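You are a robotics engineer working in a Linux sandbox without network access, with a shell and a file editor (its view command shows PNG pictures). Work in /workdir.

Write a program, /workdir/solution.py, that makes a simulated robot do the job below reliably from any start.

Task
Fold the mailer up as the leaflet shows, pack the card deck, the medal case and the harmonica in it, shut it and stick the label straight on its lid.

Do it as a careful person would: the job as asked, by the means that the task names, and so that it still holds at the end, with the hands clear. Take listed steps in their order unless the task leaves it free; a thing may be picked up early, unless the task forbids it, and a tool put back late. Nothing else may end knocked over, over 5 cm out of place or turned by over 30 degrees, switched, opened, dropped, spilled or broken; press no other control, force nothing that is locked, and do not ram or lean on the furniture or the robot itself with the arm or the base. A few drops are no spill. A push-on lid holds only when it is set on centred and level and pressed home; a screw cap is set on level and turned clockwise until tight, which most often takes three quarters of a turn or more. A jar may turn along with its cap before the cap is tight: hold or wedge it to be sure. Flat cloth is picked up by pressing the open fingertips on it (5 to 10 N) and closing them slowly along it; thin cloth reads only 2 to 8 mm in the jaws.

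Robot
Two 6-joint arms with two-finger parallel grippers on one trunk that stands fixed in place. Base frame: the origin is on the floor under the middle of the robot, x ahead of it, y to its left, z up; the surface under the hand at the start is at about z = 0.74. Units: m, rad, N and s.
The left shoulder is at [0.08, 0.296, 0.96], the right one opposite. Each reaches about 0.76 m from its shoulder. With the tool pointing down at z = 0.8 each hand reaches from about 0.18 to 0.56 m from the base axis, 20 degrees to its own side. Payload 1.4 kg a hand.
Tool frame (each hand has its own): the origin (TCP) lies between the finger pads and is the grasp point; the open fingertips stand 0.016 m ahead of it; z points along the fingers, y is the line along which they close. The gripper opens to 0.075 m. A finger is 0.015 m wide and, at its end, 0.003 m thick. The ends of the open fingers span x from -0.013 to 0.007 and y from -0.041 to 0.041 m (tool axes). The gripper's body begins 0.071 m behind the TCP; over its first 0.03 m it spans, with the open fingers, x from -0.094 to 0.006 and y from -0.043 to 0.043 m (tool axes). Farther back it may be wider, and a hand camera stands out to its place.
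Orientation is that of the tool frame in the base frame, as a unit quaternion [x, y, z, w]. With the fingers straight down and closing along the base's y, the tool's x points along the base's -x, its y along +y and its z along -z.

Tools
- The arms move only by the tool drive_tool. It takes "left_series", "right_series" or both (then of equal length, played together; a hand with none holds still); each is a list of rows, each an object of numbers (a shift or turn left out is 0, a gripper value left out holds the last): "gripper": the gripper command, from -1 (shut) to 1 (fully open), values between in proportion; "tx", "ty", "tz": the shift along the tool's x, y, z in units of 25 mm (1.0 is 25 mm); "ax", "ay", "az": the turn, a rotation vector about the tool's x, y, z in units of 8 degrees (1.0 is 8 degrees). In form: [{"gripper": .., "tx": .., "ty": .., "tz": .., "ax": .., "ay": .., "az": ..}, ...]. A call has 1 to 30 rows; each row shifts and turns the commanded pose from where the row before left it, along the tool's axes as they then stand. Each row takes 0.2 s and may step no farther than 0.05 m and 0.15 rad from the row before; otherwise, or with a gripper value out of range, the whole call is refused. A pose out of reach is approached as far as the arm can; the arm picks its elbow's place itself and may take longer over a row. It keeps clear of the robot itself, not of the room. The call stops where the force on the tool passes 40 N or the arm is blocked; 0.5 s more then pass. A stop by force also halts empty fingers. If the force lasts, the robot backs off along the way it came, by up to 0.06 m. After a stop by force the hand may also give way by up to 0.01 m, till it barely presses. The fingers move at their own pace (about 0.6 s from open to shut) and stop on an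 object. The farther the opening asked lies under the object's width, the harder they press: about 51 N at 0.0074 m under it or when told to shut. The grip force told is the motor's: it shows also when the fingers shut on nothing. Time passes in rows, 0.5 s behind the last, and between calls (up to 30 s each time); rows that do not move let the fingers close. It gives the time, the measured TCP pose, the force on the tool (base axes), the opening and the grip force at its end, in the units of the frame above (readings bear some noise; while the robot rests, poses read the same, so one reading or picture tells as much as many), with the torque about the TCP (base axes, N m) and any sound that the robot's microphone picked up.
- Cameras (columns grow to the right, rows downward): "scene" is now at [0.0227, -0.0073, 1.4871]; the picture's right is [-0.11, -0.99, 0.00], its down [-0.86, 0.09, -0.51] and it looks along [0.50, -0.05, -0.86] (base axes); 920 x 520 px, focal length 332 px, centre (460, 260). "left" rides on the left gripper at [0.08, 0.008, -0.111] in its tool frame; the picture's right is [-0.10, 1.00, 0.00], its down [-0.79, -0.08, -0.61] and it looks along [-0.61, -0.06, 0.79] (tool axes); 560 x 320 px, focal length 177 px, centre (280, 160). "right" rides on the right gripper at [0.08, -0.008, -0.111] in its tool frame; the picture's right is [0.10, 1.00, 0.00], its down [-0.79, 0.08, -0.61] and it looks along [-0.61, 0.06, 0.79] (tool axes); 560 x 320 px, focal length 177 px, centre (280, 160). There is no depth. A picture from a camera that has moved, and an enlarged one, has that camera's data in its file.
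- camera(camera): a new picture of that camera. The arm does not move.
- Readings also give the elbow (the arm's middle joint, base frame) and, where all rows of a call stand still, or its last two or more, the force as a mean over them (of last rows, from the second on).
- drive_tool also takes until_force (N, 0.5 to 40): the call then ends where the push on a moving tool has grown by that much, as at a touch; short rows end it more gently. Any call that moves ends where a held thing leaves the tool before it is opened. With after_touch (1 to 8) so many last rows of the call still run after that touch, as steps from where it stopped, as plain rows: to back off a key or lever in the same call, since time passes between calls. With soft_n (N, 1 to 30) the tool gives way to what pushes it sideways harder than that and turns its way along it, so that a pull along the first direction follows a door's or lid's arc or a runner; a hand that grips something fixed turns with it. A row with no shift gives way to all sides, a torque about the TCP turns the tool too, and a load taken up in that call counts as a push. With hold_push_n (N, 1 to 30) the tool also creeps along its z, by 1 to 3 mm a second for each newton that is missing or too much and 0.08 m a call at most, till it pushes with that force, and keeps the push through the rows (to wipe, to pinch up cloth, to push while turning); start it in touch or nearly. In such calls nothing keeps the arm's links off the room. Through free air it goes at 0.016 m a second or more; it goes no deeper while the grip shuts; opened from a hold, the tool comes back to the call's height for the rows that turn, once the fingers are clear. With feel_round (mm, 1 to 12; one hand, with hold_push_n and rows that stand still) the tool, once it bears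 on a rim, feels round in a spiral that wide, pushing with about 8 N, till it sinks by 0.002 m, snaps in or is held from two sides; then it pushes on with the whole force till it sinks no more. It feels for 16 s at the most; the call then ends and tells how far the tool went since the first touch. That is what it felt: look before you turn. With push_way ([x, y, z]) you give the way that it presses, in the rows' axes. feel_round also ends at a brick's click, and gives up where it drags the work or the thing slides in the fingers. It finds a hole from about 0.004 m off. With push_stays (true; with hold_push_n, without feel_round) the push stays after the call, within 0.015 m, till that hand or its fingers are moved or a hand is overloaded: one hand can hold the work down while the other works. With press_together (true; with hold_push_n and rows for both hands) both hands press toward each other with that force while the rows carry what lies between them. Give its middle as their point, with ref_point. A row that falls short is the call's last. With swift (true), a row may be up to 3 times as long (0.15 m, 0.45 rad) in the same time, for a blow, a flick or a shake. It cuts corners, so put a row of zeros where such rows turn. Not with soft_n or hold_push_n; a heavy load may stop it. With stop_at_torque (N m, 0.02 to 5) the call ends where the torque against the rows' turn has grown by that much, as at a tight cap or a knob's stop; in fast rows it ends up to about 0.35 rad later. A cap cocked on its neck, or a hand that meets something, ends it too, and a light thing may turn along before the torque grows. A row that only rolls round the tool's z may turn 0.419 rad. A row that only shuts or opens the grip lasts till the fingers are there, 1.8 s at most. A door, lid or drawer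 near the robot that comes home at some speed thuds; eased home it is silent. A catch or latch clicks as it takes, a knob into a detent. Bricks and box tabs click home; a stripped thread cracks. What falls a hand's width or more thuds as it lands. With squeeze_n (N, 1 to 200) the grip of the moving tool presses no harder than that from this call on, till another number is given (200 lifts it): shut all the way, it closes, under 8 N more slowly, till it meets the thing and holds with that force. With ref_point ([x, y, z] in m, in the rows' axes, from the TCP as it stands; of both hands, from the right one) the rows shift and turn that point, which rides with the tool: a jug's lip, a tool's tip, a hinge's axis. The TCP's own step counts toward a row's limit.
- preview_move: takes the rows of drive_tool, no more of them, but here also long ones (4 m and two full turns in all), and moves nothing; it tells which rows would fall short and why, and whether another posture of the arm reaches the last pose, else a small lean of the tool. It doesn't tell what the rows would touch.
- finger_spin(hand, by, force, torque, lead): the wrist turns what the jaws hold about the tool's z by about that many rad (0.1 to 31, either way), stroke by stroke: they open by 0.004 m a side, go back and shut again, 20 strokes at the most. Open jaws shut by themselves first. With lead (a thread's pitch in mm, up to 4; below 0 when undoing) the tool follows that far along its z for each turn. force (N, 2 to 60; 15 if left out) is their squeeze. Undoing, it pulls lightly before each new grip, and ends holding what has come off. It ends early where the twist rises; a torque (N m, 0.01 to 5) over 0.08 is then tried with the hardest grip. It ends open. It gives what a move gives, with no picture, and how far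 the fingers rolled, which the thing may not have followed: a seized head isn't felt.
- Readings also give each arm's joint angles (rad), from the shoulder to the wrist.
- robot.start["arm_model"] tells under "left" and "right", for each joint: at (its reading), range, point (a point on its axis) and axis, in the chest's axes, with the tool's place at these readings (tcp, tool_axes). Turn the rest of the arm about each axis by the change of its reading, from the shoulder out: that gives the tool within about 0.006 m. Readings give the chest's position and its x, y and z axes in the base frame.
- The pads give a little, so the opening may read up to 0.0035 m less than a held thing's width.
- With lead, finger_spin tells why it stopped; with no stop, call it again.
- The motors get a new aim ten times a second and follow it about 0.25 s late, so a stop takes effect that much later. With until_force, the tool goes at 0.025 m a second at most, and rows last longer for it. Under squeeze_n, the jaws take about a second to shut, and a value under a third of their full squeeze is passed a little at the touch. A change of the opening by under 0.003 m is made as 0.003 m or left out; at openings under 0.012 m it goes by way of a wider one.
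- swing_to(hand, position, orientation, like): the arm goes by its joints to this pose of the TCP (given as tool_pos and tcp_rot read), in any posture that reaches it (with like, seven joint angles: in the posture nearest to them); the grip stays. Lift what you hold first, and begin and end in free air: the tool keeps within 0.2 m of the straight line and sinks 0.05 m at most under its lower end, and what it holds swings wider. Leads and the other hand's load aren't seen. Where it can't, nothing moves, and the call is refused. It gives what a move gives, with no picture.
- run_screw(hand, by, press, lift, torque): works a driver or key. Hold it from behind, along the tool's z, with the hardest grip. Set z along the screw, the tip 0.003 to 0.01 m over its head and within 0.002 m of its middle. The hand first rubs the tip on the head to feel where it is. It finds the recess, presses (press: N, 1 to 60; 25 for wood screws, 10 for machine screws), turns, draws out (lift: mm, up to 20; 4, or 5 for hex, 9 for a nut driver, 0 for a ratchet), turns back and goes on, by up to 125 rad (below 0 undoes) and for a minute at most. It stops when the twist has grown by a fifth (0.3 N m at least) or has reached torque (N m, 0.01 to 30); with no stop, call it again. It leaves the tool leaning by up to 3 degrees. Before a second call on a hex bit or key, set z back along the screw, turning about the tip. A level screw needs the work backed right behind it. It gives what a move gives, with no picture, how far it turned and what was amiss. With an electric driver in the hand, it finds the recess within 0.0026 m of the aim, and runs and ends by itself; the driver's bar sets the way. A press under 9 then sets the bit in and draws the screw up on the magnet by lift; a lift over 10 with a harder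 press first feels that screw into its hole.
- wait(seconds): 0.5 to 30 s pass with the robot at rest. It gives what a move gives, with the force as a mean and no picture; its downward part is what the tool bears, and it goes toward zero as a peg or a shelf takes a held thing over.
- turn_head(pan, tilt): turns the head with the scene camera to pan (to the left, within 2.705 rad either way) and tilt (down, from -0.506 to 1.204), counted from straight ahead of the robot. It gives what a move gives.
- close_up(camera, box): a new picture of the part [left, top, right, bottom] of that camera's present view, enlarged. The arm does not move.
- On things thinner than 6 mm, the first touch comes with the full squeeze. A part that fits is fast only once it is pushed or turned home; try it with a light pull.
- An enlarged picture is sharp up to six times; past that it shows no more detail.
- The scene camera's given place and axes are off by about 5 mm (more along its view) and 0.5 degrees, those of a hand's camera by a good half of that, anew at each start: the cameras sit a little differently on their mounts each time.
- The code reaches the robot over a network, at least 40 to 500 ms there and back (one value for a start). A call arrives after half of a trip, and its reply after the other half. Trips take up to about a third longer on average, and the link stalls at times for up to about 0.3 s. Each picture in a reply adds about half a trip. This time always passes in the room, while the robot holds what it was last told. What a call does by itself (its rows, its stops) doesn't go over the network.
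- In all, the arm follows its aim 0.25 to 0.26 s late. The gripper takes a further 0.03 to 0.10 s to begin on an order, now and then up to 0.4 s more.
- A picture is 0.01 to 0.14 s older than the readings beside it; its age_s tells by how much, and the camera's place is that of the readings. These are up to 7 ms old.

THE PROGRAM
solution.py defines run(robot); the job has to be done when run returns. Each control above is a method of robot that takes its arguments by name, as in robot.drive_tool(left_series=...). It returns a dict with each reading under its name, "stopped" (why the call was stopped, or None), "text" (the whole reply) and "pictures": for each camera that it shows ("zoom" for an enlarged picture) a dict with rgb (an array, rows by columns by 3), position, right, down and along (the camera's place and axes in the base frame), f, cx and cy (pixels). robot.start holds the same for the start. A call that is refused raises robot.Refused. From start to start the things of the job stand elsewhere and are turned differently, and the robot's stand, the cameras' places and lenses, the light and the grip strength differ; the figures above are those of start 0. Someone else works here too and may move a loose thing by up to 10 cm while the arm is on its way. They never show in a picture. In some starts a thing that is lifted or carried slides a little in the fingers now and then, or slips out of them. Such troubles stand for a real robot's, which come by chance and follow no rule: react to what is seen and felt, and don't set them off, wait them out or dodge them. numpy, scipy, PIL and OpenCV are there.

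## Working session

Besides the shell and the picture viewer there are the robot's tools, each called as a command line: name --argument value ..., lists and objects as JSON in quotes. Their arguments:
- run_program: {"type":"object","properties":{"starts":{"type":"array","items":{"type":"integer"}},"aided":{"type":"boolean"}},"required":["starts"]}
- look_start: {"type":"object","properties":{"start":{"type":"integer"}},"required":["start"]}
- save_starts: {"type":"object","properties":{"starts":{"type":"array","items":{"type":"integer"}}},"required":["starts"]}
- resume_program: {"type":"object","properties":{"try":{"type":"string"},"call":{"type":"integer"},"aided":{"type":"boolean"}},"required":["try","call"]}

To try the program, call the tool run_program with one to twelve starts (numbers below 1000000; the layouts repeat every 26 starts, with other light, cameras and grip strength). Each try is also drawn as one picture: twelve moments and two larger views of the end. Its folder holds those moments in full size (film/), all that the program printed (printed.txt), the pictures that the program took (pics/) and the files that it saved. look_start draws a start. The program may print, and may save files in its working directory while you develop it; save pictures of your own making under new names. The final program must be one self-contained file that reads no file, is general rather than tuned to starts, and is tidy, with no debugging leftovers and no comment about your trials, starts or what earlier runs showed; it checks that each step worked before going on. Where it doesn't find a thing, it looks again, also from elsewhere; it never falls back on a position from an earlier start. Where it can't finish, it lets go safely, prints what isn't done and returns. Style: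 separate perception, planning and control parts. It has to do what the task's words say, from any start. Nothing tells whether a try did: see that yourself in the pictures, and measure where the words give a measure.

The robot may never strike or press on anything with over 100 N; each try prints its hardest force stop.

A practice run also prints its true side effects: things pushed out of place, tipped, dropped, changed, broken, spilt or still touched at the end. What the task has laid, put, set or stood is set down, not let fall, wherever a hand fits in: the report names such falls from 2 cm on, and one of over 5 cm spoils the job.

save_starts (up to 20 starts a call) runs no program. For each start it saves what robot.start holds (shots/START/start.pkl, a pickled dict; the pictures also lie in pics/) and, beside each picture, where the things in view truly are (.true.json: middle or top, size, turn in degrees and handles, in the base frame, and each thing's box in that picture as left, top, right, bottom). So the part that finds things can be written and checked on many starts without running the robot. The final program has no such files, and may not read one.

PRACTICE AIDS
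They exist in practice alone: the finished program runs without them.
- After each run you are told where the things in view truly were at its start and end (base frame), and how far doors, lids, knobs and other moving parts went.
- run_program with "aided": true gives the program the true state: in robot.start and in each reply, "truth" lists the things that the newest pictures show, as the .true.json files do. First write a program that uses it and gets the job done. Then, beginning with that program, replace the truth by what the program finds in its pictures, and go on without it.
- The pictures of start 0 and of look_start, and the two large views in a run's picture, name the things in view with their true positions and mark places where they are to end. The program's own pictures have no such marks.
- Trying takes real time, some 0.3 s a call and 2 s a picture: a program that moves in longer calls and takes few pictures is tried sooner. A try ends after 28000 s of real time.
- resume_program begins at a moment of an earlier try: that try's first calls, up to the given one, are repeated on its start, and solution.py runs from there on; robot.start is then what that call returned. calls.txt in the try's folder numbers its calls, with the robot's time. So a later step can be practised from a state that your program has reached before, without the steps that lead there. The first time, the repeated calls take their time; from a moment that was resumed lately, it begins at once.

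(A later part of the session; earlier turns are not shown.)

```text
start 70: the program ran to its end; ended at 1351 s after 522 calls; force stops 0; side effects: none; picture: runs/086_start70/film.png
truly, at the start (base frame, m): mailer middle [0.315, -0.052, 0.741], turned -93.0 degrees; card deck middle [0.467, 0.256, 0.748], turned -178.0 degrees; mailer inside top [0.319, -0.052, 0.743], turned -93.0 degrees; medal case middle [0.387, 0.382, 0.748], turned -110.0 degrees; harmonica middle [0.596, -0.225, 0.748], turned -115.0 degrees; label middle [0.43, -0.462, 0.815], turned -50.0 degrees; mailer left wall top middle [0.325, 0.123, 0.741], turned to 0.0 degrees (shut 90.0, open 0.0); mailer right wall top middle [0.306, -0.227, 0.741], turned to 0.0 degrees (shut 90.0, open 0.0); mailer right outer wall middle [0.308, -0.187, 0.741], turned to -0.0 degrees (shut 90.0, open 0.0); mailer left outer wall middle [0.323, 0.083, 0.741], turned to -0.0 degrees (shut 90.0, open 0.0); mailer left inner wall middle [0.327, 0.162, 0.741], turned to 0.0 degrees (shut 90.0, open 0.0); mailer right inner wall middle [0.304, -0.266, 0.741], turned to 0.0 degrees (shut 90.0, open 0.0); mailer right back ear middle [0.403, -0.178, 0.741], turned to 0.0 degrees (shut 90.0, open 0.0); mailer left front ear middle [0.228, 0.074, 0.741], turned to -0.0 degrees (shut 90.0, open 0.0); mailer left back ear middle [0.416, 0.064, 0.741], turned to 0.0 degrees (shut 90.0, open 0.0); mailer right front ear middle [0.215, -0.168, 0.741], turned to -0.0 degrees (shut 90.0, open 0.0)
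truly, at the end (base frame, m): mailer middle [0.399, 0.019, 0.741], turned -72.0 degrees; medal case middle [0.398, 0.021, 0.768], turned -164.0 degrees; harmonica middle [0.402, 0.019, 0.785], turned 90.0 degrees; label middle [0.399, -0.002, 0.814], turned -72.0 degrees; mailer left wall top middle [0.369, 0.11, 0.814], turned to 94.3 degrees (shut 90.0, open 0.0); label feeder middle [0.459, -0.438, 0.777], turned -50.0 degrees; mailer left front ear middle [0.338, 0.099, 0.777], turned to 89.5 degrees (shut 90.0, open 0.0); mailer left outer wall middle [0.368, 0.113, 0.778], turned to 89.7 degrees (shut 90.0, open 0.0); mailer left lid wing middle [0.373, 0.103, 0.785], turned to 89.2 degrees (shut 90.0, open 0.0); mailer left inner wall middle [0.371, 0.106, 0.778], turned to 85.2 degrees (shut 90.0, open 0.0); mailer right front ear middle [0.398, -0.081, 0.777], turned to 89.5 degrees (shut 90.0, open 0.0); mailer right wall top middle [0.43, -0.071, 0.815], turned to 86.5 degrees (shut 90.0, open 0.0); mailer right outer wall middle [0.431, -0.074, 0.778], turned to 89.6 degrees (shut 90.0, open 0.0); mailer lid middle [0.4, 0.02, 0.812], turned to 91.3 degrees (shut 90.0, open 0.0); mailer right inner wall middle [0.428, -0.067, 0.779], turned to 92.9 degrees (shut 90.0, open 0.0); mailer right lid wing middle [0.429, -0.063, 0.785], turned to 89.2 degrees (shut 90.0, open 0.0)
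truly, parts that move: mailer left wall top turns from 90 (shut) to 0 (open) degrees: 0 at the start, 0 to 99.1 on the way, 94.3 at the end; mailer right wall top turns from 90 (shut) to 0 (open) degrees: 0 at the start, -0.1 to 86.7 on the way, 86.5 at the end; mailer right outer wall turns from 90 (shut) to 0 (open) degrees: -0 at the start, -0.1 to 90.4 on the way, 89.6 at the end; mailer left outer wall turns from 90 (shut) to 0 (open) degrees: -0 at the start, -0 to 90.3 on the way, 89.7 at the end; mailer left inner wall turns from 90 (shut) to 0 (open) degrees: 0 at the start, 0 to 108 on the way, 85.2 at the end; mailer right inner wall turns from 90 (shut) to 0 (open) degrees: 0 at the start, 0 to 110.8 on the way, 92.9 at the end; mailer right back ear turns from 90 (shut) to 0 (open) degrees: 0 at the start, -14.1 to 139.8 on the way, 89.5 at the end; mailer left front ear turns from 90 (shut) to 0 (open) degrees: -0 at the start, -8.2 to 148.1 on the way, 89.5 at the end
DONE 12

start 72: the program ran to its end; ended at 224 s after 132 calls; force stops 0; side effects: none; picture: runs/086_start72/film.png
truly, at the start (base frame, m): mailer middle [0.418, -0.065, 0.741], turned -25.0 degrees; card deck middle [0.231, 0.298, 0.748], turned -8.0 degrees; mailer inside top [0.42, -0.062, 0.743], turned -25.0 degrees; medal case middle [0.418, 0.295, 0.748], turned -88.0 degrees; harmonica middle [0.379, -0.449, 0.748], turned 109.0 degrees; label middle [0.508, -0.472, 0.815], turned -63.0 degrees; mailer left wall top middle [0.26, 0.009, 0.741], turned to 0.0 degrees (shut 90.0, open 0.0); mailer left inner wall middle [0.224, 0.026, 0.741], turned to 0.0 degrees (shut 90.0, open 0.0); mailer left outer wall middle [0.296, -0.008, 0.741],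 turned to -0.0 degrees (shut 90.0, open 0.0); mailer left back ear middle [0.348, 0.071, 0.741], turned to 0.0 degrees (shut 90.0, open 0.0); mailer left front ear middle [0.268, -0.099, 0.741], turned to -0.0 degrees (shut 90.0, open 0.0); mailer left lid wing middle [0.395, 0.155, 0.741], turned to 0.0 degrees (shut 90.0, open 0.0); mailer back wall middle [0.459, 0.021, 0.741], turned to -0.0 degrees (shut 90.0, open 0.0); mailer front wall middle [0.378, -0.152, 0.741], turned to 0.0 degrees (shut 90.0, open 0.0); mailer lid middle [0.499, 0.106, 0.741], turned to -0.0 degrees (shut 90.0, open 0.0); mailer right front ear middle [0.488, -0.202, 0.741], turned to -0.0 degrees (shut 90.0, open 0.0)
truly, at the end (base frame, m): mailer middle [0.418, -0.065, 0.741], turned -25.0 degrees; card deck middle [0.231, 0.298, 0.748], turned -8.0 degrees; mailer inside top [0.42, -0.062, 0.743], turned -25.0 degrees; medal case middle [0.418, 0.295, 0.748], turned -88.0 degrees; harmonica middle [0.379, -0.449, 0.748], turned 109.0 degrees; label middle [0.508, -0.472, 0.815], turned -63.0 degrees; mailer front wall middle [0.378, -0.152, 0.741], turned to 0.0 degrees (shut 90.0, open 0.0); mailer left lid wing middle [0.395, 0.155, 0.741], turned to 0.0 degrees (shut 90.0, open 0.0); mailer left front ear middle [0.268, -0.099, 0.741], turned to -0.0 degrees (shut 90.0, open 0.0); mailer left back ear middle [0.348, 0.071, 0.741], turned to 0.0 degrees (shut 90.0, open 0.0); mailer right front ear middle [0.488, -0.202, 0.741], turned to -0.0 degrees (shut 90.0, open 0.0); label feeder middle [0.542, -0.455, 0.777], turned -63.0 degrees; mailer left inner wall middle [0.224, 0.026, 0.741], turned to 0.0 degrees (shut 90.0, open 0.0); mailer tuck flap middle [0.537, 0.188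, 0.741], turned to -0.0 degrees (shut 90.0, open 0.0); mailer left wall top middle [0.26, 0.009, 0.741], turned to 0.0 degrees (shut 90.0, open 0.0); mailer left outer wall middle [0.296, -0.008, 0.741], turned to -0.0 degrees (shut 90.0, open 0.0)
truly, parts that move: mailer left wall top turns from 90 (shut) to 0 (open) degrees: 0 at the start, 0 to 0 on the way, 0 at the end; mailer left inner wall turns from 90 (shut) to 0 (open) degrees: 0 at the start, 0 to 0 on the way, 0 at the end; mailer left outer wall turns from 90 (shut) to 0 (open) degrees: -0 at the start, -0 to -0 on the way, -0 at the end; mailer left back ear turns from 90 (shut) to 0 (open) degrees: 0 at the start, 0 to 0 on the way, 0 at the end; mailer left front ear turns from 90 (shut) to 0 (open) degrees: -0 at the start, -0 to -0 on the way, -0 at the end; mailer left lid wing turns from 90 (shut) to 0 (open) degrees: 0 at the start, 0 to 0 on the way, 0 at the end; mailer back wall turns from 90 (shut) to 0 (open) degrees: -0 at the start, -0 to -0 on the way, -0 at the end; mailer front wall turns from 90 (shut) to 0 (open) degrees: 0 at the start, 0 to 0 on the way, 0 at the end
GAVE UP 3 not to be seen: card deck

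start 74: the program ran to its end; ended at 1285 s after 507 calls; force stops 0; side effects: none; picture: runs/086_start74/film.png
truly, at the start (base frame, m): mailer middle [0.406, -0.004, 0.741], turned -27.0 degrees; card deck middle [0.481, 0.466, 0.748], turned 120.0 degrees; mailer inside top [0.407, 0.0, 0.743], turned -27.0 degrees; medal case middle [0.37, 0.392, 0.748], turned 160.0 degrees; harmonica middle [0.602, -0.256, 0.748], turned 151.0 degrees; label middle [0.383, -0.391, 0.815], turned -79.0 degrees; mailer left back ear middle [0.34, 0.135, 0.741], turned to 0.0 degrees (shut 90.0, open 0.0); mailer left outer wall middle [0.285, 0.057, 0.741], turned to -0.0 degrees (shut 90.0, open 0.0); mailer left wall top middle [0.249, 0.075, 0.741], turned to 0.0 degrees (shut 90.0, open 0.0); mailer left inner wall middle [0.214, 0.092, 0.741], turned to 0.0 degrees (shut 90.0, open 0.0); mailer left lid wing middle [0.389, 0.216, 0.741], turned to 0.0 degrees (shut 90.0, open 0.0); mailer back wall middle [0.449, 0.081, 0.741], turned to -0.0 degrees (shut 90.0, open 0.0); mailer front wall middle [0.363, -0.089, 0.741], turned to 0.0 degrees (shut 90.0, open 0.0); mailer left front ear middle [0.255, -0.034, 0.741], turned to -0.0 degrees (shut 90.0, open 0.0); mailer lid middle [0.491, 0.165, 0.741], turned to -0.0 degrees (shut 90.0, open 0.0); mailer right front ear middle [0.472, -0.143, 0.741], turned to -0.0 degrees (shut 90.0, open 0.0)
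truly, at the end (base frame, m): mailer middle [0.426, -0.002, 0.741], turned -93.0 degrees; medal case middle [0.427, -0.001, 0.768], turned 176.0 degrees; harmonica middle [0.431, -0.008, 0.785], turned -108.0 degrees; label middle [0.421, -0.025, 0.814], turned -93.0 degrees; label feeder middle [0.42, -0.384, 0.777], turned -79.0 degrees; mailer right wall top middle [0.421, -0.098, 0.814], turned to 93.5 degrees (shut 90.0, open 0.0); mailer right front ear middle [0.388, -0.096, 0.777], turned to 89.5 degrees (shut 90.0, open 0.0); mailer left front ear middle [0.398, 0.094, 0.777], turned to 89.5 degrees (shut 90.0, open 0.0); mailer left wall top middle [0.431, 0.093, 0.814], turned to 94.7 degrees (shut 90.0, open 0.0); mailer right outer wall middle [0.421, -0.101, 0.778], turned to 89.6 degrees (shut 90.0, open 0.0); mailer right inner wall middle [0.421, -0.094, 0.778], turned to 85.9 degrees (shut 90.0, open 0.0); mailer right lid wing middle [0.423, -0.09, 0.785], turned to 89.2 degrees (shut 90.0, open 0.0); mailer left outer wall middle [0.431, 0.096, 0.778], turned to 89.7 degrees (shut 90.0, open 0.0); mailer left inner wall middle [0.431, 0.089, 0.778], turned to 84.7 degrees (shut 90.0, open 0.0); mailer left lid wing middle [0.432, 0.085, 0.785], turned to 89.2 degrees (shut 90.0, open 0.0); mailer front wall middle [0.367, 0.001, 0.778], turned to 89.3 degrees (shut 90.0, open 0.0)
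truly, parts that move: mailer left back ear turns from 90 (shut) to 0 (open) degrees: 0 at the start, -13.1 to 139.7 on the way, 89.5 at the end; mailer left outer wall turns from 90 (shut) to 0 (open) degrees: -0 at the start, -0 to 90.3 on the way, 89.7 at the end; mailer left wall top turns from 90 (shut) to 0 (open) degrees: 0 at the start, 0 to 99.4 on the way, 94.7 at the end; mailer left inner wall turns from 90 (shut) to 0 (open) degrees: 0 at the start, -0.1 to 108.4 on the way, 84.7 at the end; mailer left lid wing turns from 90 (shut) to 0 (open) degrees: 0 at the start, -0.8 to 97.7 on the way, 89.2 at the end; mailer back wall turns from 90 (shut) to 0 (open) degrees: -0 at the start, -0 to 142.3 on the way, 91 at the end; mailer front wall turns from 90 (shut) to 0 (open) degrees: 0 at the start, 0 to 137.3 on the way, 89.3 at the end; mailer left front ear turns from 90 (shut) to 0 (open) degrees: -0 at the start, -4.9 to 146.4 on the way, 89.5 at the end
DONE 12

start 75: the program ran to its end; ended at 1422 s after 482 calls; force stops 0; side effects: none; picture: runs/086_start75/film.png
truly, at the start (base frame, m): mailer middle [0.383, 0.033, 0.741], turned -49.0 degrees; card deck middle [0.288, 0.299, 0.748], turned 61.0 degrees; mailer inside top [0.386, 0.035, 0.743], turned -49.0 degrees; medal case middle [0.504, 0.36, 0.748], turned -169.0 degrees; harmonica middle [0.325, -0.451, 0.748], turned 170.0 degrees; label middle [0.601, -0.337, 0.815], turned -126.0 degrees; mailer left outer wall middle [0.295, 0.135, 0.741], turned to -0.0 degrees (shut 90.0, open 0.0); mailer left wall top middle [0.269, 0.165, 0.741], turned to 0.0 degrees (shut 90.0, open 0.0); mailer left back ear middle [0.375, 0.186, 0.741], turned to 0.0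 degrees (shut 90.0, open 0.0); mailer left front ear middle [0.232, 0.063, 0.741], turned to -0.0 degrees (shut 90.0, open 0.0); mailer left inner wall middle [0.243, 0.194, 0.741], turned to 0.0 degrees (shut 90.0, open 0.0); mailer back wall middle [0.455, 0.095, 0.741], turned to -0.0 degrees (shut 90.0, open 0.0); mailer front wall middle [0.311, -0.03, 0.741], turned to 0.0 degrees (shut 90.0, open 0.0); mailer left lid wing middle [0.451, 0.243, 0.741], turned to 0.0 degrees (shut 90.0, open 0.0); mailer lid middle [0.526, 0.157, 0.741], turned to -0.0 degrees (shut 90.0, open 0.0); mailer right outer wall middle [0.472, -0.069, 0.741], turned to -0.0 degrees (shut 90.0, open 0.0)
truly, at the end (base frame, m): mailer middle [0.445, -0.007, 0.741], turned -94.0 degrees; medal case middle [0.444, -0.005, 0.768], turned 176.0 degrees; harmonica middle [0.45, -0.009, 0.785], turned -94.0 degrees; label middle [0.44, -0.029, 0.814], turned -94.0 degrees; mailer right wall top middle [0.438, -0.102, 0.814], turned to 93.9 degrees (shut 90.0, open 0.0); mailer right front ear middle [0.406, -0.1, 0.777], turned to 89.5 degrees (shut 90.0, open 0.0); mailer right outer wall middle [0.438, -0.105, 0.778], turned to 89.6 degrees (shut 90.0, open 0.0); mailer right inner wall middle [0.439, -0.098, 0.778], turned to 85.5 degrees (shut 90.0, open 0.0); mailer right lid wing middle [0.44, -0.094, 0.785], turned to 89.2 degrees (shut 90.0, open 0.0); mailer left front ear middle [0.418, 0.09, 0.777], turned to 89.5 degrees (shut 90.0, open 0.0); mailer left wall top middle [0.451, 0.088, 0.814], turned to 94.7 degrees (shut 90.0, open 0.0); mailer left outer wall middle [0.451, 0.091, 0.778], turned to 89.7 degrees (shut 90.0, open 0.0); mailer left inner wall middle [0.45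, 0.084, 0.778], turned to 84.8 degrees (shut 90.0, open 0.0); mailer left lid wing middle [0.452, 0.08, 0.785], turned to 89.2 degrees (shut 90.0, open 0.0); mailer front wall middle [0.385, -0.003, 0.778], turned to 89.3 degrees (shut 90.0, open 0.0); mailer tuck flap middle [0.388, -0.003, 0.777], turned to 88.4 degrees (shut 90.0, open 0.0)
truly, parts that move: mailer left outer wall turns from 90 (shut) to 0 (open) degrees: -0 at the start, -0 to 90.3 on the way, 89.7 at the end; mailer left wall top turns from 90 (shut) to 0 (open) degrees: 0 at the start, 0 to 99.5 on the way, 94.7 at the end; mailer left back ear turns from 90 (shut) to 0 (open) degrees: 0 at the start, -14.9 to 141.7 on the way, 89.5 at the end; mailer left front ear turns from 90 (shut) to 0 (open) degrees: -0 at the start, -6.4 to 148.1 on the way, 89.5 at the end; mailer left inner wall turns from 90 (shut) to 0 (open) degrees: 0 at the start, -1.6 to 107.8 on the way, 84.8 at the end; mailer back wall turns from 90 (shut) to 0 (open) degrees: -0 at the start, -0 to 143.2 on the way, 91 at the end; mailer front wall turns from 90 (shut) to 0 (open) degrees: 0 at the start, 0 to 138.1 on the way, 89.3 at the end; mailer left lid wing turns from 90 (shut) to 0 (open) degrees: 0 at the start, -1.1 to 99.8 on the way, 89.2 at the end
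DONE 12

start 76: the program ran to its end; ended at 594 s after 333 calls; force stops 0; side effects: none; picture: runs/086_start76/film.png
truly, at the start (base frame, m): mailer middle [0.422, -0.192, 0.741], turned -74.0 degrees; card deck middle [0.64, 0.074, 0.748], turned 131.0 degrees; mailer inside top [0.426, -0.191, 0.743], turned -74.0 degrees; medal case middle [0.397, 0.356, 0.748], turned 161.0 degrees; harmonica middle [0.543, -0.541, 0.748], turned 106.0 degrees; label middle [0.633, -0.423, 0.815], turned -78.0 degrees; mailer front wall middle [0.33, -0.219, 0.741], turned to 0.0 degrees (shut 90.0, open 0.0); mailer right front ear middle [0.365, -0.335, 0.741], turned to -0.0 degrees (shut 90.0, open 0.0); mailer left front ear middle [0.297, -0.102, 0.741], turned to -0.0 degrees (shut 90.0, open 0.0); mailer right outer wall middle [0.46, -0.321, 0.741], turned to -0.0 degrees (shut 90.0, open 0.0); mailer right wall top middle [0.471, -0.36, 0.741], turned to 0.0 degrees (shut 90.0, open 0.0); mailer left outer wall middle [0.384, -0.062, 0.741], turned to -0.0 degrees (shut 90.0, open 0.0); mailer back wall middle [0.514, -0.165, 0.741], turned to -0.0 degrees (shut 90.0, open 0.0); mailer right inner wall middle [0.482, -0.397, 0.741], turned to 0.0 degrees (shut 90.0, open 0.0); mailer left wall top middle [0.373, -0.024, 0.741], turned to 0.0 degrees (shut 90.0, open 0.0); mailer right back ear middle [0.546, -0.282, 0.741], turned to 0.0 degrees (shut 90.0, open 0.0)
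truly, at the end (base frame, m): mailer middle [0.422, -0.192, 0.741], turned -74.0 degrees; card deck middle [0.64, 0.074, 0.748], turned 131.0 degrees; mailer inside top [0.426, -0.191, 0.743], turned -74.0 degrees; medal case middle [0.397, 0.356, 0.748], turned 161.0 degrees; harmonica middle [0.543, -0.541, 0.748], turned 106.0 degrees; label middle [0.633, -0.423, 0.815], turned -78.0 degrees; mailer right front ear middle [0.365, -0.335, 0.741], turned to -0.0 degrees (shut 90.0, open 0.0); mailer front wall middle [0.33, -0.219, 0.741], turned to 0.0 degrees (shut 90.0, open 0.0); mailer right outer wall middle [0.46, -0.321, 0.741], turned to -0.0 degrees (shut 90.0, open 0.0); mailer left front ear middle [0.297, -0.102, 0.741], turned to -0.0 degrees (shut 90.0, open 0.0); mailer right wall top middle [0.471, -0.36, 0.741], turned to 0.0 degrees (shut 90.0, open 0.0); mailer right inner wall middle [0.482, -0.397, 0.741], turned to 0.0 degrees (shut 90.0, open 0.0); mailer left outer wall middle [0.384, -0.062, 0.741], turned to -0.0 degrees (shut 90.0, open 0.0); mailer right back ear middle [0.546, -0.282, 0.741], turned to 0.0 degrees (shut 90.0, open 0.0); mailer back wall middle [0.514, -0.165, 0.741], turned to -0.0 degrees (shut 90.0, open 0.0); mailer left wall top middle [0.373, -0.024, 0.741], turned to 0.0 degrees (shut 90.0, open 0.0)
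truly, parts that move: mailer front wall turns from 90 (shut) to 0 (open) degrees: 0 at the start, 0 to 0 on the way, 0 at the end; mailer right front ear turns from 90 (shut) to 0 (open) degrees: -0 at the start, -0 to -0 on the way, -0 at the end; mailer left front ear turns from 90 (shut) to 0 (open) degrees: -0 at the start, -0 to -0 on the way, -0 at the end; mailer right outer wall turns from 90 (shut) to 0 (open) degrees: -0 at the start, -0 to -0 on the way, -0 at the end; mailer right wall top turns from 90 (shut) to 0 (open) degrees: 0 at the start, 0 to 0 on the way, 0 at the end; mailer left outer wall turns from 90 (shut) to 0 (open) degrees: -0 at the start, -0 to -0 on the way, -0 at the end; mailer back wall turns from 90 (shut) to 0 (open) degrees: -0 at the start, -0 to -0 on the way, -0 at the end; mailer right inner wall turns from 90 (shut) to 0 (open) degrees: 0 at the start, 0 to 0 on the way, 0 at the end
GAVE UP 3 the card deck cannot be picked up

start 62: the program ran to its end; ended at 1424 s after 565 calls; force stops 0; side effects: none; picture: runs/086_start62/film.png
truly, at the start (base frame, m): mailer middle [0.313, 0.141, 0.741], turned -116.0 degrees; card deck middle [0.241, 0.377, 0.748], turned -27.0 degrees; mailer inside top [0.316, 0.139, 0.743], turned -116.0 degrees; medal case middle [0.514, 0.393, 0.748], turned -79.0 degrees; harmonica middle [0.343, -0.233, 0.748], turned 99.0 degrees; label middle [0.448, -0.198, 0.815], turned -107.0 degrees; mailer right wall top middle [0.236, -0.017, 0.741], turned to 0.0 degrees (shut 90.0, open 0.0); mailer left outer wall middle [0.372, 0.262, 0.741], turned to -0.0 degrees (shut 90.0, open 0.0); mailer left front ear middle [0.281, 0.291, 0.741], turned to -0.0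 degrees (shut 90.0, open 0.0); mailer right outer wall middle [0.254, 0.019, 0.741], turned to -0.0 degrees (shut 90.0, open 0.0); mailer right inner wall middle [0.219, -0.052, 0.741], turned to 0.0 degrees (shut 90.0, open 0.0); mailer right back ear middle [0.344, -0.01, 0.741], turned to 0.0 degrees (shut 90.0, open 0.0); mailer left wall top middle [0.389, 0.298, 0.741], turned to 0.0 degrees (shut 90.0, open 0.0); mailer front wall middle [0.227, 0.182, 0.741], turned to -0.0 degrees (shut 90.0, open 0.0); mailer left inner wall middle [0.407, 0.333, 0.741], turned to 0.0 degrees (shut 90.0, open 0.0); mailer left back ear middle [0.451, 0.209, 0.741], turned to 0.0 degrees (shut 90.0, open 0.0)
truly, at the end (base frame, m): mailer middle [0.438, 0.036, 0.741], turned -72.0 degrees; medal case middle [0.439, 0.04, 0.768], turned -163.0 degrees; harmonica middle [0.443, 0.028, 0.785], turned 79.0 degrees; label middle [0.442, 0.012, 0.814], turned -73.0 degrees; mailer left wall top middle [0.408, 0.126, 0.814], turned to 93.9 degrees (shut 90.0, open 0.0); mailer left front ear middle [0.377, 0.116, 0.777], turned to 89.5 degrees (shut 90.0, open 0.0); mailer left outer wall middle [0.407, 0.13, 0.778], turned to 89.6 degrees (shut 90.0, open 0.0); mailer left inner wall middle [0.409, 0.123, 0.778], turned to 85.6 degrees (shut 90.0, open 0.0); mailer left lid wing middle [0.412, 0.12, 0.785], turned to 89.2 degrees (shut 90.0, open 0.0); label feeder middle [0.485, -0.209, 0.777], turned -107.0 degrees; mailer right front ear middle [0.435, -0.065, 0.777], turned to 89.5 degrees (shut 90.0, open 0.0); mailer lid middle [0.438, 0.036, 0.812], turned to 91.5 degrees (shut 90.0, open 0.0); mailer right wall top middle [0.467, -0.055, 0.815], turned to 80.0 degrees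 (shut 90.0, open 0.0); mailer front wall middle [0.381, 0.018, 0.778], turned to 89.4 degrees (shut 90.0, open 0.0); mailer tuck flap middle [0.384, 0.019, 0.777], turned to 88.2 degrees (shut 90.0, open 0.0); mailer right outer wall middle [0.468, -0.058, 0.778], turned to 89.7 degrees (shut 90.0, open 0.0)
truly, parts that move: mailer right wall top turns from 90 (shut) to 0 (open) degrees: 0 at the start, -0.2 to 80.3 on the way, 80 at the end; mailer left outer wall turns from 90 (shut) to 0 (open) degrees: -0 at the start, -0 to 90.3 on the way, 89.6 at the end; mailer left front ear turns from 90 (shut) to 0 (open) degrees: -0 at the start, -12.5 to 147.3 on the way, 89.5 at the end; mailer right outer wall turns from 90 (shut) to 0 (open) degrees: -0 at the start, -0.1 to 90.3 on the way, 89.7 at the end; mailer right inner wall turns from 90 (shut) to 0 (open) degrees: 0 at the start, -1.6 to 119.8 on the way, 99.3 at the end; mailer right back ear turns from 90 (shut) to 0 (open) degrees: 0 at the start, -5.5 to 135.3 on the way, 89.5 at the end; mailer left wall top turns from 90 (shut) to 0 (open) degrees: 0 at the start, 0 to 99.4 on the way, 93.9 at the end; mailer front wall turns from 90 (shut) to 0 (open) degrees: -0 at the start, -0 to 141.1 on the way, 89.4 at the end
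DONE 12

start 77: the program ran to its end; ended at 1374 s after 484 calls; force stops 0; side effects: none; picture: runs/086_start77/film.png
truly, at the start (base frame, m): mailer middle [0.486, 0.089, 0.741], turned -56.0 degrees; card deck middle [0.566, 0.434, 0.748], turned -10.0 degrees; mailer inside top [0.489, 0.091, 0.743], turned -56.0 degrees; medal case middle [0.403, 0.4, 0.748], turned 145.0 degrees; harmonica middle [0.425, -0.45, 0.748], turned 166.0 degrees; label middle [0.394, -0.275, 0.815], turned -92.0 degrees; mailer left inner wall middle [0.366, 0.266, 0.741], turned to 0.0 degrees (shut 90.0, open 0.0); mailer left wall top middle [0.388, 0.233, 0.741], turned to 0.0 degrees (shut 90.0, open 0.0); mailer left outer wall middle [0.41, 0.201, 0.741], turned to -0.0 degrees (shut 90.0, open 0.0); mailer left front ear middle [0.34, 0.136, 0.741], turned to -0.0 degrees (shut 90.0, open 0.0); mailer left back ear middle [0.496, 0.242, 0.741], turned to 0.0 degrees (shut 90.0, open 0.0); mailer front wall middle [0.407, 0.035, 0.741], turned to 0.0 degrees (shut 90.0, open 0.0); mailer right front ear middle [0.476, -0.064, 0.741], turned to -0.0 degrees (shut 90.0, open 0.0); mailer back wall middle [0.565, 0.143, 0.741], turned to -0.0 degrees (shut 90.0, open 0.0); mailer left lid wing middle [0.578, 0.29, 0.741], turned to 0.0 degrees (shut 90.0, open 0.0); label feeder middle [0.432, -0.276, 0.777], turned -92.0 degrees
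truly, at the end (base frame, m): mailer middle [0.44, -0.006, 0.741], turned -93.0 degrees; medal case middle [0.44, -0.004, 0.768], turned 176.0 degrees; harmonica middle [0.444, -0.006, 0.785], turned -93.0 degrees; label middle [0.431, -0.027, 0.814], turned -93.0 degrees; label feeder middle [0.432, -0.276, 0.777], turned -92.0 degrees; mailer right wall top middle [0.435, -0.101, 0.814], turned to 94.0 degrees (shut 90.0, open 0.0); mailer right front ear middle [0.402, -0.099, 0.777], turned to 89.5 degrees (shut 90.0, open 0.0); mailer left front ear middle [0.411, 0.091, 0.777], turned to 89.5 degrees (shut 90.0, open 0.0); mailer left wall top middle [0.444, 0.089, 0.814], turned to 94.5 degrees (shut 90.0, open 0.0); mailer right outer wall middle [0.435, -0.104, 0.778], turned to 89.6 degrees (shut 90.0, open 0.0); mailer right inner wall middle [0.435, -0.097, 0.778], turned to 85.4 degrees (shut 90.0, open 0.0); mailer right lid wing middle [0.437, -0.093, 0.785], turned to 89.2 degrees (shut 90.0, open 0.0); mailer left outer wall middle [0.445, 0.093, 0.778], turned to 89.7 degrees (shut 90.0, open 0.0); mailer left inner wall middle [0.444, 0.085, 0.778], turned to 84.9 degrees (shut 90.0, open 0.0); mailer left lid wing middle [0.445, 0.081, 0.785], turned to 89.2 degrees (shut 90.0, open 0.0); mailer front wall middle [0.38, -0.003, 0.778], turned to 89.3 degrees (shut 90.0, open 0.0)
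truly, parts that move: mailer left inner wall turns from 90 (shut) to 0 (open) degrees: 0 at the start, -1 to 104.5 on the way, 84.9 at the end; mailer left wall top turns from 90 (shut) to 0 (open) degrees: 0 at the start, 0 to 99.2 on the way, 94.5 at the end; mailer left outer wall turns from 90 (shut) to 0 (open) degrees: -0 at the start, -0 to 90.3 on the way, 89.7 at the end; mailer left front ear turns from 90 (shut) to 0 (open) degrees: -0 at the start, -11 to 146.8 on the way, 89.5 at the end; mailer left back ear turns from 90 (shut) to 0 (open) degrees: 0 at the start, -13.1 to 138.1 on the way, 89.5 at the end; mailer front wall turns from 90 (shut) to 0 (open) degrees: 0 at the start, 0 to 140.4 on the way, 89.3 at the end; mailer right front ear turns from 90 (shut) to 0 (open) degrees: -0 at the start, -11 to 142.1 on the way, 89.5 at the end; mailer back wall turns from 90 (shut) to 0 (open) degrees: -0 at the start, -0 to 142.3 on the way, 91 at the end
DONE 12

start 52: the program ran to its end; ended at 486 s after 211 calls; force stops 0; side effects: none; picture: runs/086_start52/film.png
truly, at the start (base frame, m): mailer middle [0.507, 0.155, 0.741], turned -164.0 degrees; card deck middle [0.408, 0.357, 0.748], turned -161.0 degrees; mailer inside top [0.508, 0.151, 0.743], turned -164.0 degrees; medal case middle [0.61, 0.401, 0.748], turned -10.0 degrees; harmonica middle [0.438, -0.406, 0.748], turned -82.0 degrees; label middle [0.487, -0.242, 0.815], turned -114.0 degrees; mailer right inner wall middle [0.301, 0.096, 0.741], turned to -0.0 degrees (shut 90.0, open 0.0); mailer right wall top middle [0.339, 0.107, 0.741], turned to 0.0 degrees (shut 90.0, open 0.0); mailer right front ear middle [0.364, 0.212, 0.741], turned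 to -0.0 degrees (shut 90.0, open 0.0); mailer right outer wall middle [0.377, 0.118, 0.741], turned to -0.0 degrees (shut 90.0, open 0.0); mailer right back ear middle [0.416, 0.031, 0.741], turned to 0.0 degrees (shut 90.0, open 0.0); mailer front wall middle [0.481, 0.246, 0.741], turned to 0.0 degrees (shut 90.0, open 0.0); label feeder middle [0.521, -0.258, 0.777], turned -114.0 degrees; mailer back wall middle [0.533, 0.063, 0.741], turned to -0.0 degrees (shut 90.0, open 0.0); mailer right lid wing middle [0.449, -0.058, 0.741], turned to 0.0 degrees (shut 90.0, open 0.0); mailer lid middle [0.559, -0.027, 0.741], turned to -0.0 degrees (shut 90.0, open 0.0)
truly, at the end (base frame, m): mailer middle [0.433, 0.085, 0.741], turned -52.0 degrees; card deck middle [0.393, 0.422, 0.748], turned -160.0 degrees; mailer inside top [0.436, 0.088, 0.743], turned -52.0 degrees; medal case middle [0.61, 0.401, 0.748], turned -10.0 degrees; harmonica middle [0.438, -0.406, 0.748], turned -82.0 degrees; label middle [0.487, -0.242, 0.815], turned -114.0 degrees; mailer left inner wall middle [0.302, 0.255, 0.742], turned to 0.1 degrees (shut 90.0, open 0.0); mailer left wall top middle [0.326, 0.224, 0.742], turned to -0.1 degrees (shut 90.0, open 0.0); mailer left outer wall middle [0.35, 0.192, 0.742], turned to 0.0 degrees (shut 90.0, open 0.0); mailer left back ear middle [0.433, 0.239, 0.742], turned to 0.0 degrees (shut 90.0, open 0.0); mailer left front ear middle [0.284, 0.124, 0.742], turned to 0.1 degrees (shut 90.0, open 0.0); label feeder middle [0.521, -0.258, 0.777], turned -114.0 degrees; mailer left lid wing middle [0.513, 0.291, 0.741], turned to 0.0 degrees (shut 90.0, open 0.0); mailer right front ear middle [0.433, -0.068, 0.742], turned to 0.0 degrees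 (shut 90.0, open 0.0); mailer back wall middle [0.509, 0.144, 0.741], turned to -0.0 degrees (shut 90.0, open 0.0); mailer front wall middle [0.358, 0.027, 0.742], turned to 0.0 degrees (shut 90.0, open 0.0)
truly, parts that move: mailer right inner wall turns from 90 (shut) to 0 (open) degrees: -0 at the start, -0 to -0 on the way, 0 at the end; mailer right wall top turns from 90 (shut) to 0 (open) degrees: 0 at the start, 0 to 0.1 on the way, -0 at the end; mailer right front ear turns from 90 (shut) to 0 (open) degrees: -0 at the start, -0 to -0 on the way, 0 at the end; mailer right outer wall turns from 90 (shut) to 0 (open) degrees: -0 at the start, -0 to -0 on the way, 0 at the end; mailer right back ear turns from 90 (shut) to 0 (open) degrees: 0 at the start, 0 to 0 on the way, 0 at the end; mailer front wall turns from 90 (shut) to 0 (open) degrees: 0 at the start, 0 to 0 on the way, 0 at the end; mailer back wall turns from 90 (shut) to 0 (open) degrees: -0 at the start, -0 to -0 on the way, -0 at the end; mailer right lid wing turns from 90 (shut) to 0 (open) degrees: 0 at the start, 0 to 0 on the way, 0 at the end
GAVE UP 5 the left hand has no clear way

start 73: the program ran to its end; ended at 735 s after 308 calls; force stops 0; side effects: none; picture: runs/086_start73/film.png
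truly, at the start (base frame, m): mailer middle [0.46, 0.095, 0.741], turned -49.0 degrees; card deck middle [0.373, 0.538, 0.748], turned -80.0 degrees; mailer inside top [0.464, 0.098, 0.743], turned -49.0 degrees; medal case middle [0.519, 0.434, 0.748], turned 175.0 degrees; harmonica middle [0.351, -0.31, 0.748], turned -46.0 degrees; label middle [0.622, -0.178, 0.815], turned -99.0 degrees; mailer left inner wall middle [0.32, 0.257, 0.741], turned to 0.0 degrees (shut 90.0, open 0.0); mailer left wall top middle [0.345, 0.227, 0.741], turned to 0.0 degrees (shut 90.0, open 0.0); mailer left outer wall middle [0.372, 0.197, 0.741], turned to -0.0 degrees (shut 90.0, open 0.0); mailer left front ear middle [0.31, 0.125, 0.741], turned to -0.0 degrees (shut 90.0, open 0.0); mailer left back ear middle [0.452, 0.249, 0.741], turned to 0.0 degrees (shut 90.0, open 0.0); mailer left lid wing middle [0.528, 0.306, 0.741], turned to 0.0 degrees (shut 90.0, open 0.0); mailer front wall middle [0.389, 0.033, 0.741], turned to 0.0 degrees (shut 90.0, open 0.0); mailer back wall middle [0.533, 0.158, 0.741], turned to -0.0 degrees (shut 90.0, open 0.0); mailer lid middle [0.603, 0.22, 0.741], turned to -0.0 degrees (shut 90.0, open 0.0); mailer right front ear middle [0.469, -0.058, 0.741], turned to -0.0 degrees (shut 90.0, open 0.0)
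truly, at the end (base frame, m): mailer middle [0.398, 0.002, 0.741], turned -99.0 degrees; mailer inside top [0.402, 0.001, 0.743], turned -99.0 degrees; medal case middle [0.519, 0.434, 0.748], turned 175.0 degrees; harmonica middle [0.351, -0.31, 0.748], turned -46.0 degrees; label middle [0.622, -0.178, 0.815], turned -99.0 degrees; mailer left front ear middle [0.358, 0.131, 0.777], turned to -1.1 degrees (shut 90.0, open 0.0); mailer left inner wall middle [0.433, 0.213, 0.742], turned to 0.0 degrees (shut 90.0, open 0.0); mailer right wall top middle [0.383, -0.092, 0.816], turned to 70.0 degrees (shut 90.0, open 0.0); mailer right lid wing middle [0.454, -0.123, 0.871], turned to 0.1 degrees (shut 90.0, open 0.0); mailer right front ear middle [0.35, -0.087, 0.778], turned to 89.6 degrees (shut 90.0, open 0.0); mailer left wall top middle [0.426, 0.174, 0.742], turned to -0.0 degrees (shut 90.0, open 0.0); mailer right outer wall middle [0.382, -0.096, 0.778], turned to 89.9 degrees (shut 90.0, open 0.0); mailer right inner wall middle [0.383, -0.089, 0.781], turned to 109.1 degrees (shut 90.0, open 0.0); mailer left outer wall middle [0.42, 0.135, 0.742], turned to 0.2 degrees (shut 90.0, open 0.0); mailer right back ear middle [0.42, -0.098, 0.78], turned to 89.6 degrees (shut 90.0, open 0.0); mailer left lid wing middle [0.491, 0.102, 0.871], turned to 1.2 degrees (shut 90.0, open 0.0)
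truly, parts that move: mailer left inner wall turns from 90 (shut) to 0 (open) degrees: 0 at the start, 0 to 0 on the way, 0 at the end; mailer left wall top turns from 90 (shut) to 0 (open) degrees: 0 at the start, 0 to 0 on the way, -0 at the end; mailer left outer wall turns from 90 (shut) to 0 (open) degrees: -0 at the start, -0 to 0.2 on the way, 0.2 at the end; mailer left front ear turns from 90 (shut) to 0 (open) degrees: -0 at the start, -2.8 to -0 on the way, -1.1 at the end; mailer left back ear turns from 90 (shut) to 0 (open) degrees: 0 at the start, -13.4 to 0.1 on the way, -0.9 at the end; mailer left lid wing turns from 90 (shut) to 0 (open) degrees: 0 at the start, 0 to 4.3 on the way, 1.2 at the end; mailer front wall turns from 90 (shut) to 0 (open) degrees: 0 at the start, 0 to 135.9 on the way, 88 at the end; mailer back wall turns from 90 (shut) to 0 (open) degrees: -0 at the start, -0 to 142.5 on the way, 82.7 at the end
GAVE UP 6 the right hand has no clear way
```

```bash
cd /workdir; grep -E "SETBACK|GAVE|FAILED|STOP|REFUSED|NOWAY" runs/086_start*/log.txt | sed 's/runs.086_start//; s/.log.txt//; s/the commanded pose is now the measured one//; s/(the readings are from after the stop)//' | cut -c1-165
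```

```text
52:   STOP 59 stopped in row 4 (left hand): the held thing left the tool; 
52:  SETBACK 61 a move was stopped: stopped in row 4 (left hand): the held thing left the tool;  < send halt
52:  SETBACK 148 the left hand has no clear way < fold_long_walls lift_front_wall free_wing flick_up tr travel
52:   NOWAY slack -0.04 [-0.14 -0.32  2.23  1.04  1.62  0.  ] [ 0.03  1.47  0.22  1.49  1.51 -0.56] 0.05
52:  SETBACK 163 the left hand has no clear way < fold_long_walls lift_front_wall free_wing flick_up tr travel
52:   NOWAY slack -0.05 [-0.14 -0.32  2.23  1.04  1.62  0.  ] [ 0.03  1.47  0.22  1.49  1.51 -0.56] 0.05
52:  SETBACK 178 the left hand has no clear way < fold_long_walls lift_front_wall free_wing flick_up tr travel
52:   NOWAY slack -0.05 [-0.14 -0.32  2.23  1.04  1.62  0.  ] [ 0.03  1.47  0.22  1.49  1.51 -0.56] 0.05
52:  SETBACK 193 the left hand has no clear way < fold_long_walls lift_front_wall free_wing flick_up tr travel
52:   NOWAY slack -0.05 [-0.14 -0.32  2.23  1.04  1.62  0.  ] [ 0.03  1.47  0.22  1.49  1.51 -0.56] 0.05
52:  SETBACK 208 the left hand has no clear way < fold_long_walls lift_front_wall free_wing flick_up tr travel
52:   NOWAY slack -0.05 [-0.14 -0.32  2.23  1.04  1.62  0.  ] [ 0.03  1.47  0.22  1.49  1.51 -0.56] 0.05
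52:GAVE UP 5 the left hand has no clear way
57:  SETBACK 272 the right side does not lock < <module> fold_side
57:   STOP 440 stopped in row 4 (right hand): the held thing left the tool; 
57:  SETBACK 442 a move was stopped: stopped in row 4 (right hand): the held thing left the tool;  < send halt
64:  SETBACK 282 the right side does not lock < <module> fold_side
67:   STOP 480 stopped in row 13 (right hand): the force on the tool passed its limit at 40 N ; 
67:  SETBACK 482 a move was stopped: stopped in row 13 (right hand): the force on the tool passed its limit at 40 N ;  < send halt
67:  SETBACK 508 not to be seen: label < stick_label take_label find_things
67:  SETBACK 532 not to be seen: label < stick_label take_label find_things
67:  SETBACK 556 not to be seen: label < stick_label take_label find_things
67:  SETBACK 580 not to be seen: label < stick_label take_label find_things
67:GAVE UP 10 not to be seen: label
70:   STOP 379 stopped in row 22 (right hand): the held thing left the tool; 
70:  SETBACK 381 a move was stopped: stopped in row 22 (right hand): the held thing left the tool;  < tr travel glide send halt
70:   NOWAY slack 1.04 [ 0.04  0.4   1.81  1.1   1.71 -1.06] [-0.72  0.51  1.67  0.49  1.55  0.57] 0.0
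72:  SETBACK 62 not to be seen: card deck < <module> clear_ground find_things
72:  SETBACK 79 not to be seen: card deck < <module> clear_ground find_things
72:  SETBACK 96 not to be seen: card deck < <module> clear_ground find_things
72:  SETBACK 113 not to be seen: card deck < <module> clear_ground find_things
72:  SETBACK 130 not to be seen: card deck < <module> clear_ground find_things
72:GAVE UP 3 not to be seen: card deck
73:  SETBACK 226 the right hand has no clear way < fold_side press_top tr travel
73:   NOWAY slack -0.04 [-0.68  0.37  1.96  0.44  1.01 -0.7 ] [-0.24  0.39  2.19  0.29  2.22 -2.1 ] 0.0357
73:  SETBACK 248 the right hand has no clear way < fold_side press_top tr travel
73:   NOWAY slack -0.05 [ 0.2  -0.28  2.21  1.07  1.62  0.02] [-0.24  0.38  2.21  0.28  2.22 -2.11] 0.0505
73:  SETBACK 267 the right hand has no clear way < fold_side press_top tr travel
73:   NOWAY slack -0.05 [ 0.2  -0.28  2.21  1.07  1.62  0.02] [-0.24  0.38  2.21  0.28  2.22 -2.11] 0.0505
73:  SETBACK 286 the right hand has no clear way < fold_side press_top tr travel
73:   NOWAY slack -0.04 [ 0.2  -0.28  2.21  1.07  1.62  0.02] [-0.24  0.38  2.21  0.28  2.22 -2.1 ] 0.0505
73:  SETBACK 305 the right hand has no clear way < fold_side press_top tr travel
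73:   NOWAY slack -0.05 [ 0.2  -0.28  2.21  1.07  1.62  0.02] [-0.24  0.38  2.21  0.28  2.22 -2.11] 0.0505
73:GAVE UP 6 the right hand has no clear way
74:  SETBACK 248 the right side does not lock < <module> fold_side
76:  SETBACK 103 the card deck cannot be picked up < clear_ground move_item pick_up
76:  SETBACK 160 the card deck cannot be picked up < clear_ground move_item pick_up
76:  SETBACK 217 the card deck cannot be picked up < clear_ground move_item pick_up
76:  SETBACK 274 the card deck cannot be picked up < clear_ground move_item pick_up
76:  SETBACK 331 the card deck cannot be picked up < clear_ground move_item pick_up
76:GAVE UP 3 the card deck cannot be picked up
```

```bash
cd /workdir && for s in 57 62 64; do echo "== $s"; awk '/== 6/{f=1} /== 7/{f=0} f' runs/086_start$s/log.txt | grep -E "lock_side|heard|press_top|LOOK" | tail -12 | cut -c1-150; done
```

```text
== 57
  LOOK 282 0.422 0.001 -99.3 e-9,-3,-0.3 w0.05 FW=83 BW=83 RFE=87(86) RBE=82 ROW=52(51) RWT=47(44) RIW=67(69)
  LOOK 283 0.422 0.001 -99.2 e-8,-3,-0.2 w0.01 FW=82 BW=83 RFE=87(86) RBE=81 ROW=52(51) RWT=45(44) RIW=69(69)
  LOOK 284 0.422 0.001 -99.2 e-9,-3,-0.2 w0.01 FW=83 BW=83 RFE=98(86) RBE=80 ROW=52(51) RWT=44(44) RIW=70(69)
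  LOOK 285 0.422 0.001 -99.3 e-9,-3,-0.3 w0.02 FW=83 BW=83 RFE=87(86) RBE=81 ROW=52(51) RWT=45(44) RIW=69(69)
  LOOK 288 0.422 0.001 -99.3 e-9,-3,-0.3 w0.03 FW=83 BW=83
  LOOK 294 0.422 -0.001 -99.9 e-9,-3,+0.1 w0.03 FW=89(88)
   297 lock_side r at(66 37 57) miss(18 -13 -41) F(-4 10 -19) w38
   298 lock_side r at(78 39 55) miss(17 -15 -39) F(-3 8 -15) w11
   300 lock_side r at(85 -28 80) miss(10 -6 -4) F(2 -2 -3) w11
   TEXT 301 heard: click, click
   301 lock_side r at(89 -34 165) miss(1 -0 1) F(1 0 1) w36
  LOOK 303 0.432 0.005 -98.4 e-10,-6,-0.4 w0.03 LID=9(4) LOW=4(0) RBE=83(90) ROW=91(90) RWT=84(81) RIW=83(98)
== 62
  LOOK 297 0.409 0.181 -99.7 e-6,+2,+0.3 w0.04 TF=5(0) ROW=47 RWT=54 RIW=17(29)
   301 lock_side r at(82 23 26) miss(2 1 -10) F(-1 1 -3) w35
   302 lock_side r at(93 25 25) miss(2 -1 -9) F(-1 2 -4) w8
   304 lock_side r at(94 -35 81) miss(1 1 -5) F(-0 -0 -4) w9
   306 lock_side r at(89 -34 166) miss(0 -0 -0) F(-0 1 -0) w36
  LOOK 308 0.410 0.181 -99.2 e-6,+1,-0.2 w0.08 ROW=51(51) RWT=51(42) RIW=57(70)
   313 lock_side r at(83 22 17) miss(1 2 -1) F(-1 2 -3) w34
   314 lock_side r at(94 23 17) miss(1 1 -1) F(-0 0 -1) w8
   316 lock_side r at(94 -37 81) miss(1 3 -5) F(-0 2 -4) w9
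   TEXT 317 heard: click, click
   318 lock_side r at(89 -33 165) miss(0 -1 1) F(-0 0 -1) w36
  LOOK 320 0.410 0.182 -98.8 e-6,+2,+0.2 w0.09 RFE=85(90) RBE=82(90) ROW=90(90) RWT=86(80) RIW=86(99)
== 64
  LOOK 292 0.422 0.014 -99.5 e+2,-1,+0.5 w0.05 FW=83 BW=81 RFE=89(85) RBE=81 ROW=51(51) RWT=46(48) RIW=67(65)
  LOOK 293 0.422 0.014 -99.5 e+2,-1,+0.5 w0.03 FW=83 BW=81 RFE=89(85) RBE=81 ROW=51(51) RWT=45(48) RIW=69(65)
  LOOK 294 0.422 0.014 -99.5 e+2,-1,+0.5 w0.02 FW=83 BW=81 RFE=88(85) RBE=82 ROW=51(51) RWT=46(48) RIW=68(65)
  LOOK 295 0.422 0.014 -99.5 e+2,-1,+0.5 w0.02 FW=83 BW=81 RFE=88(85) RBE=82 ROW=51(51) RWT=46(48) RIW=68(65)
  LOOK 298 0.421 0.014 -99.5 e+1,-1,+0.5 w0.04 FW=83 BW=81 RFE=89(85)
  LOOK 304 0.418 0.015 -100.3 e+1,-1,+0.7 w0.04 FW=90(89)
   307 lock_side r at(82 22 16) miss(2 2 -0) F(-0 1 -2) w36
   308 lock_side r at(93 24 16) miss(2 -0 -0) F(0 0 -1) w8
   TEXT 310 heard: click, click
   310 lock_side r at(93 -35 80) miss(2 1 -4) F(-1 2 -7) w9
   311 lock_side r at(90 -34 166) miss(0 0 0) F(0 -0 1) w36
  LOOK 313 0.420 0.015 -99.3 e+2,-2,+0.7 w0.05 LID=3(-1) RBE=84(90) ROW=89(90) RWT=85(95) RIW=86(85)
```

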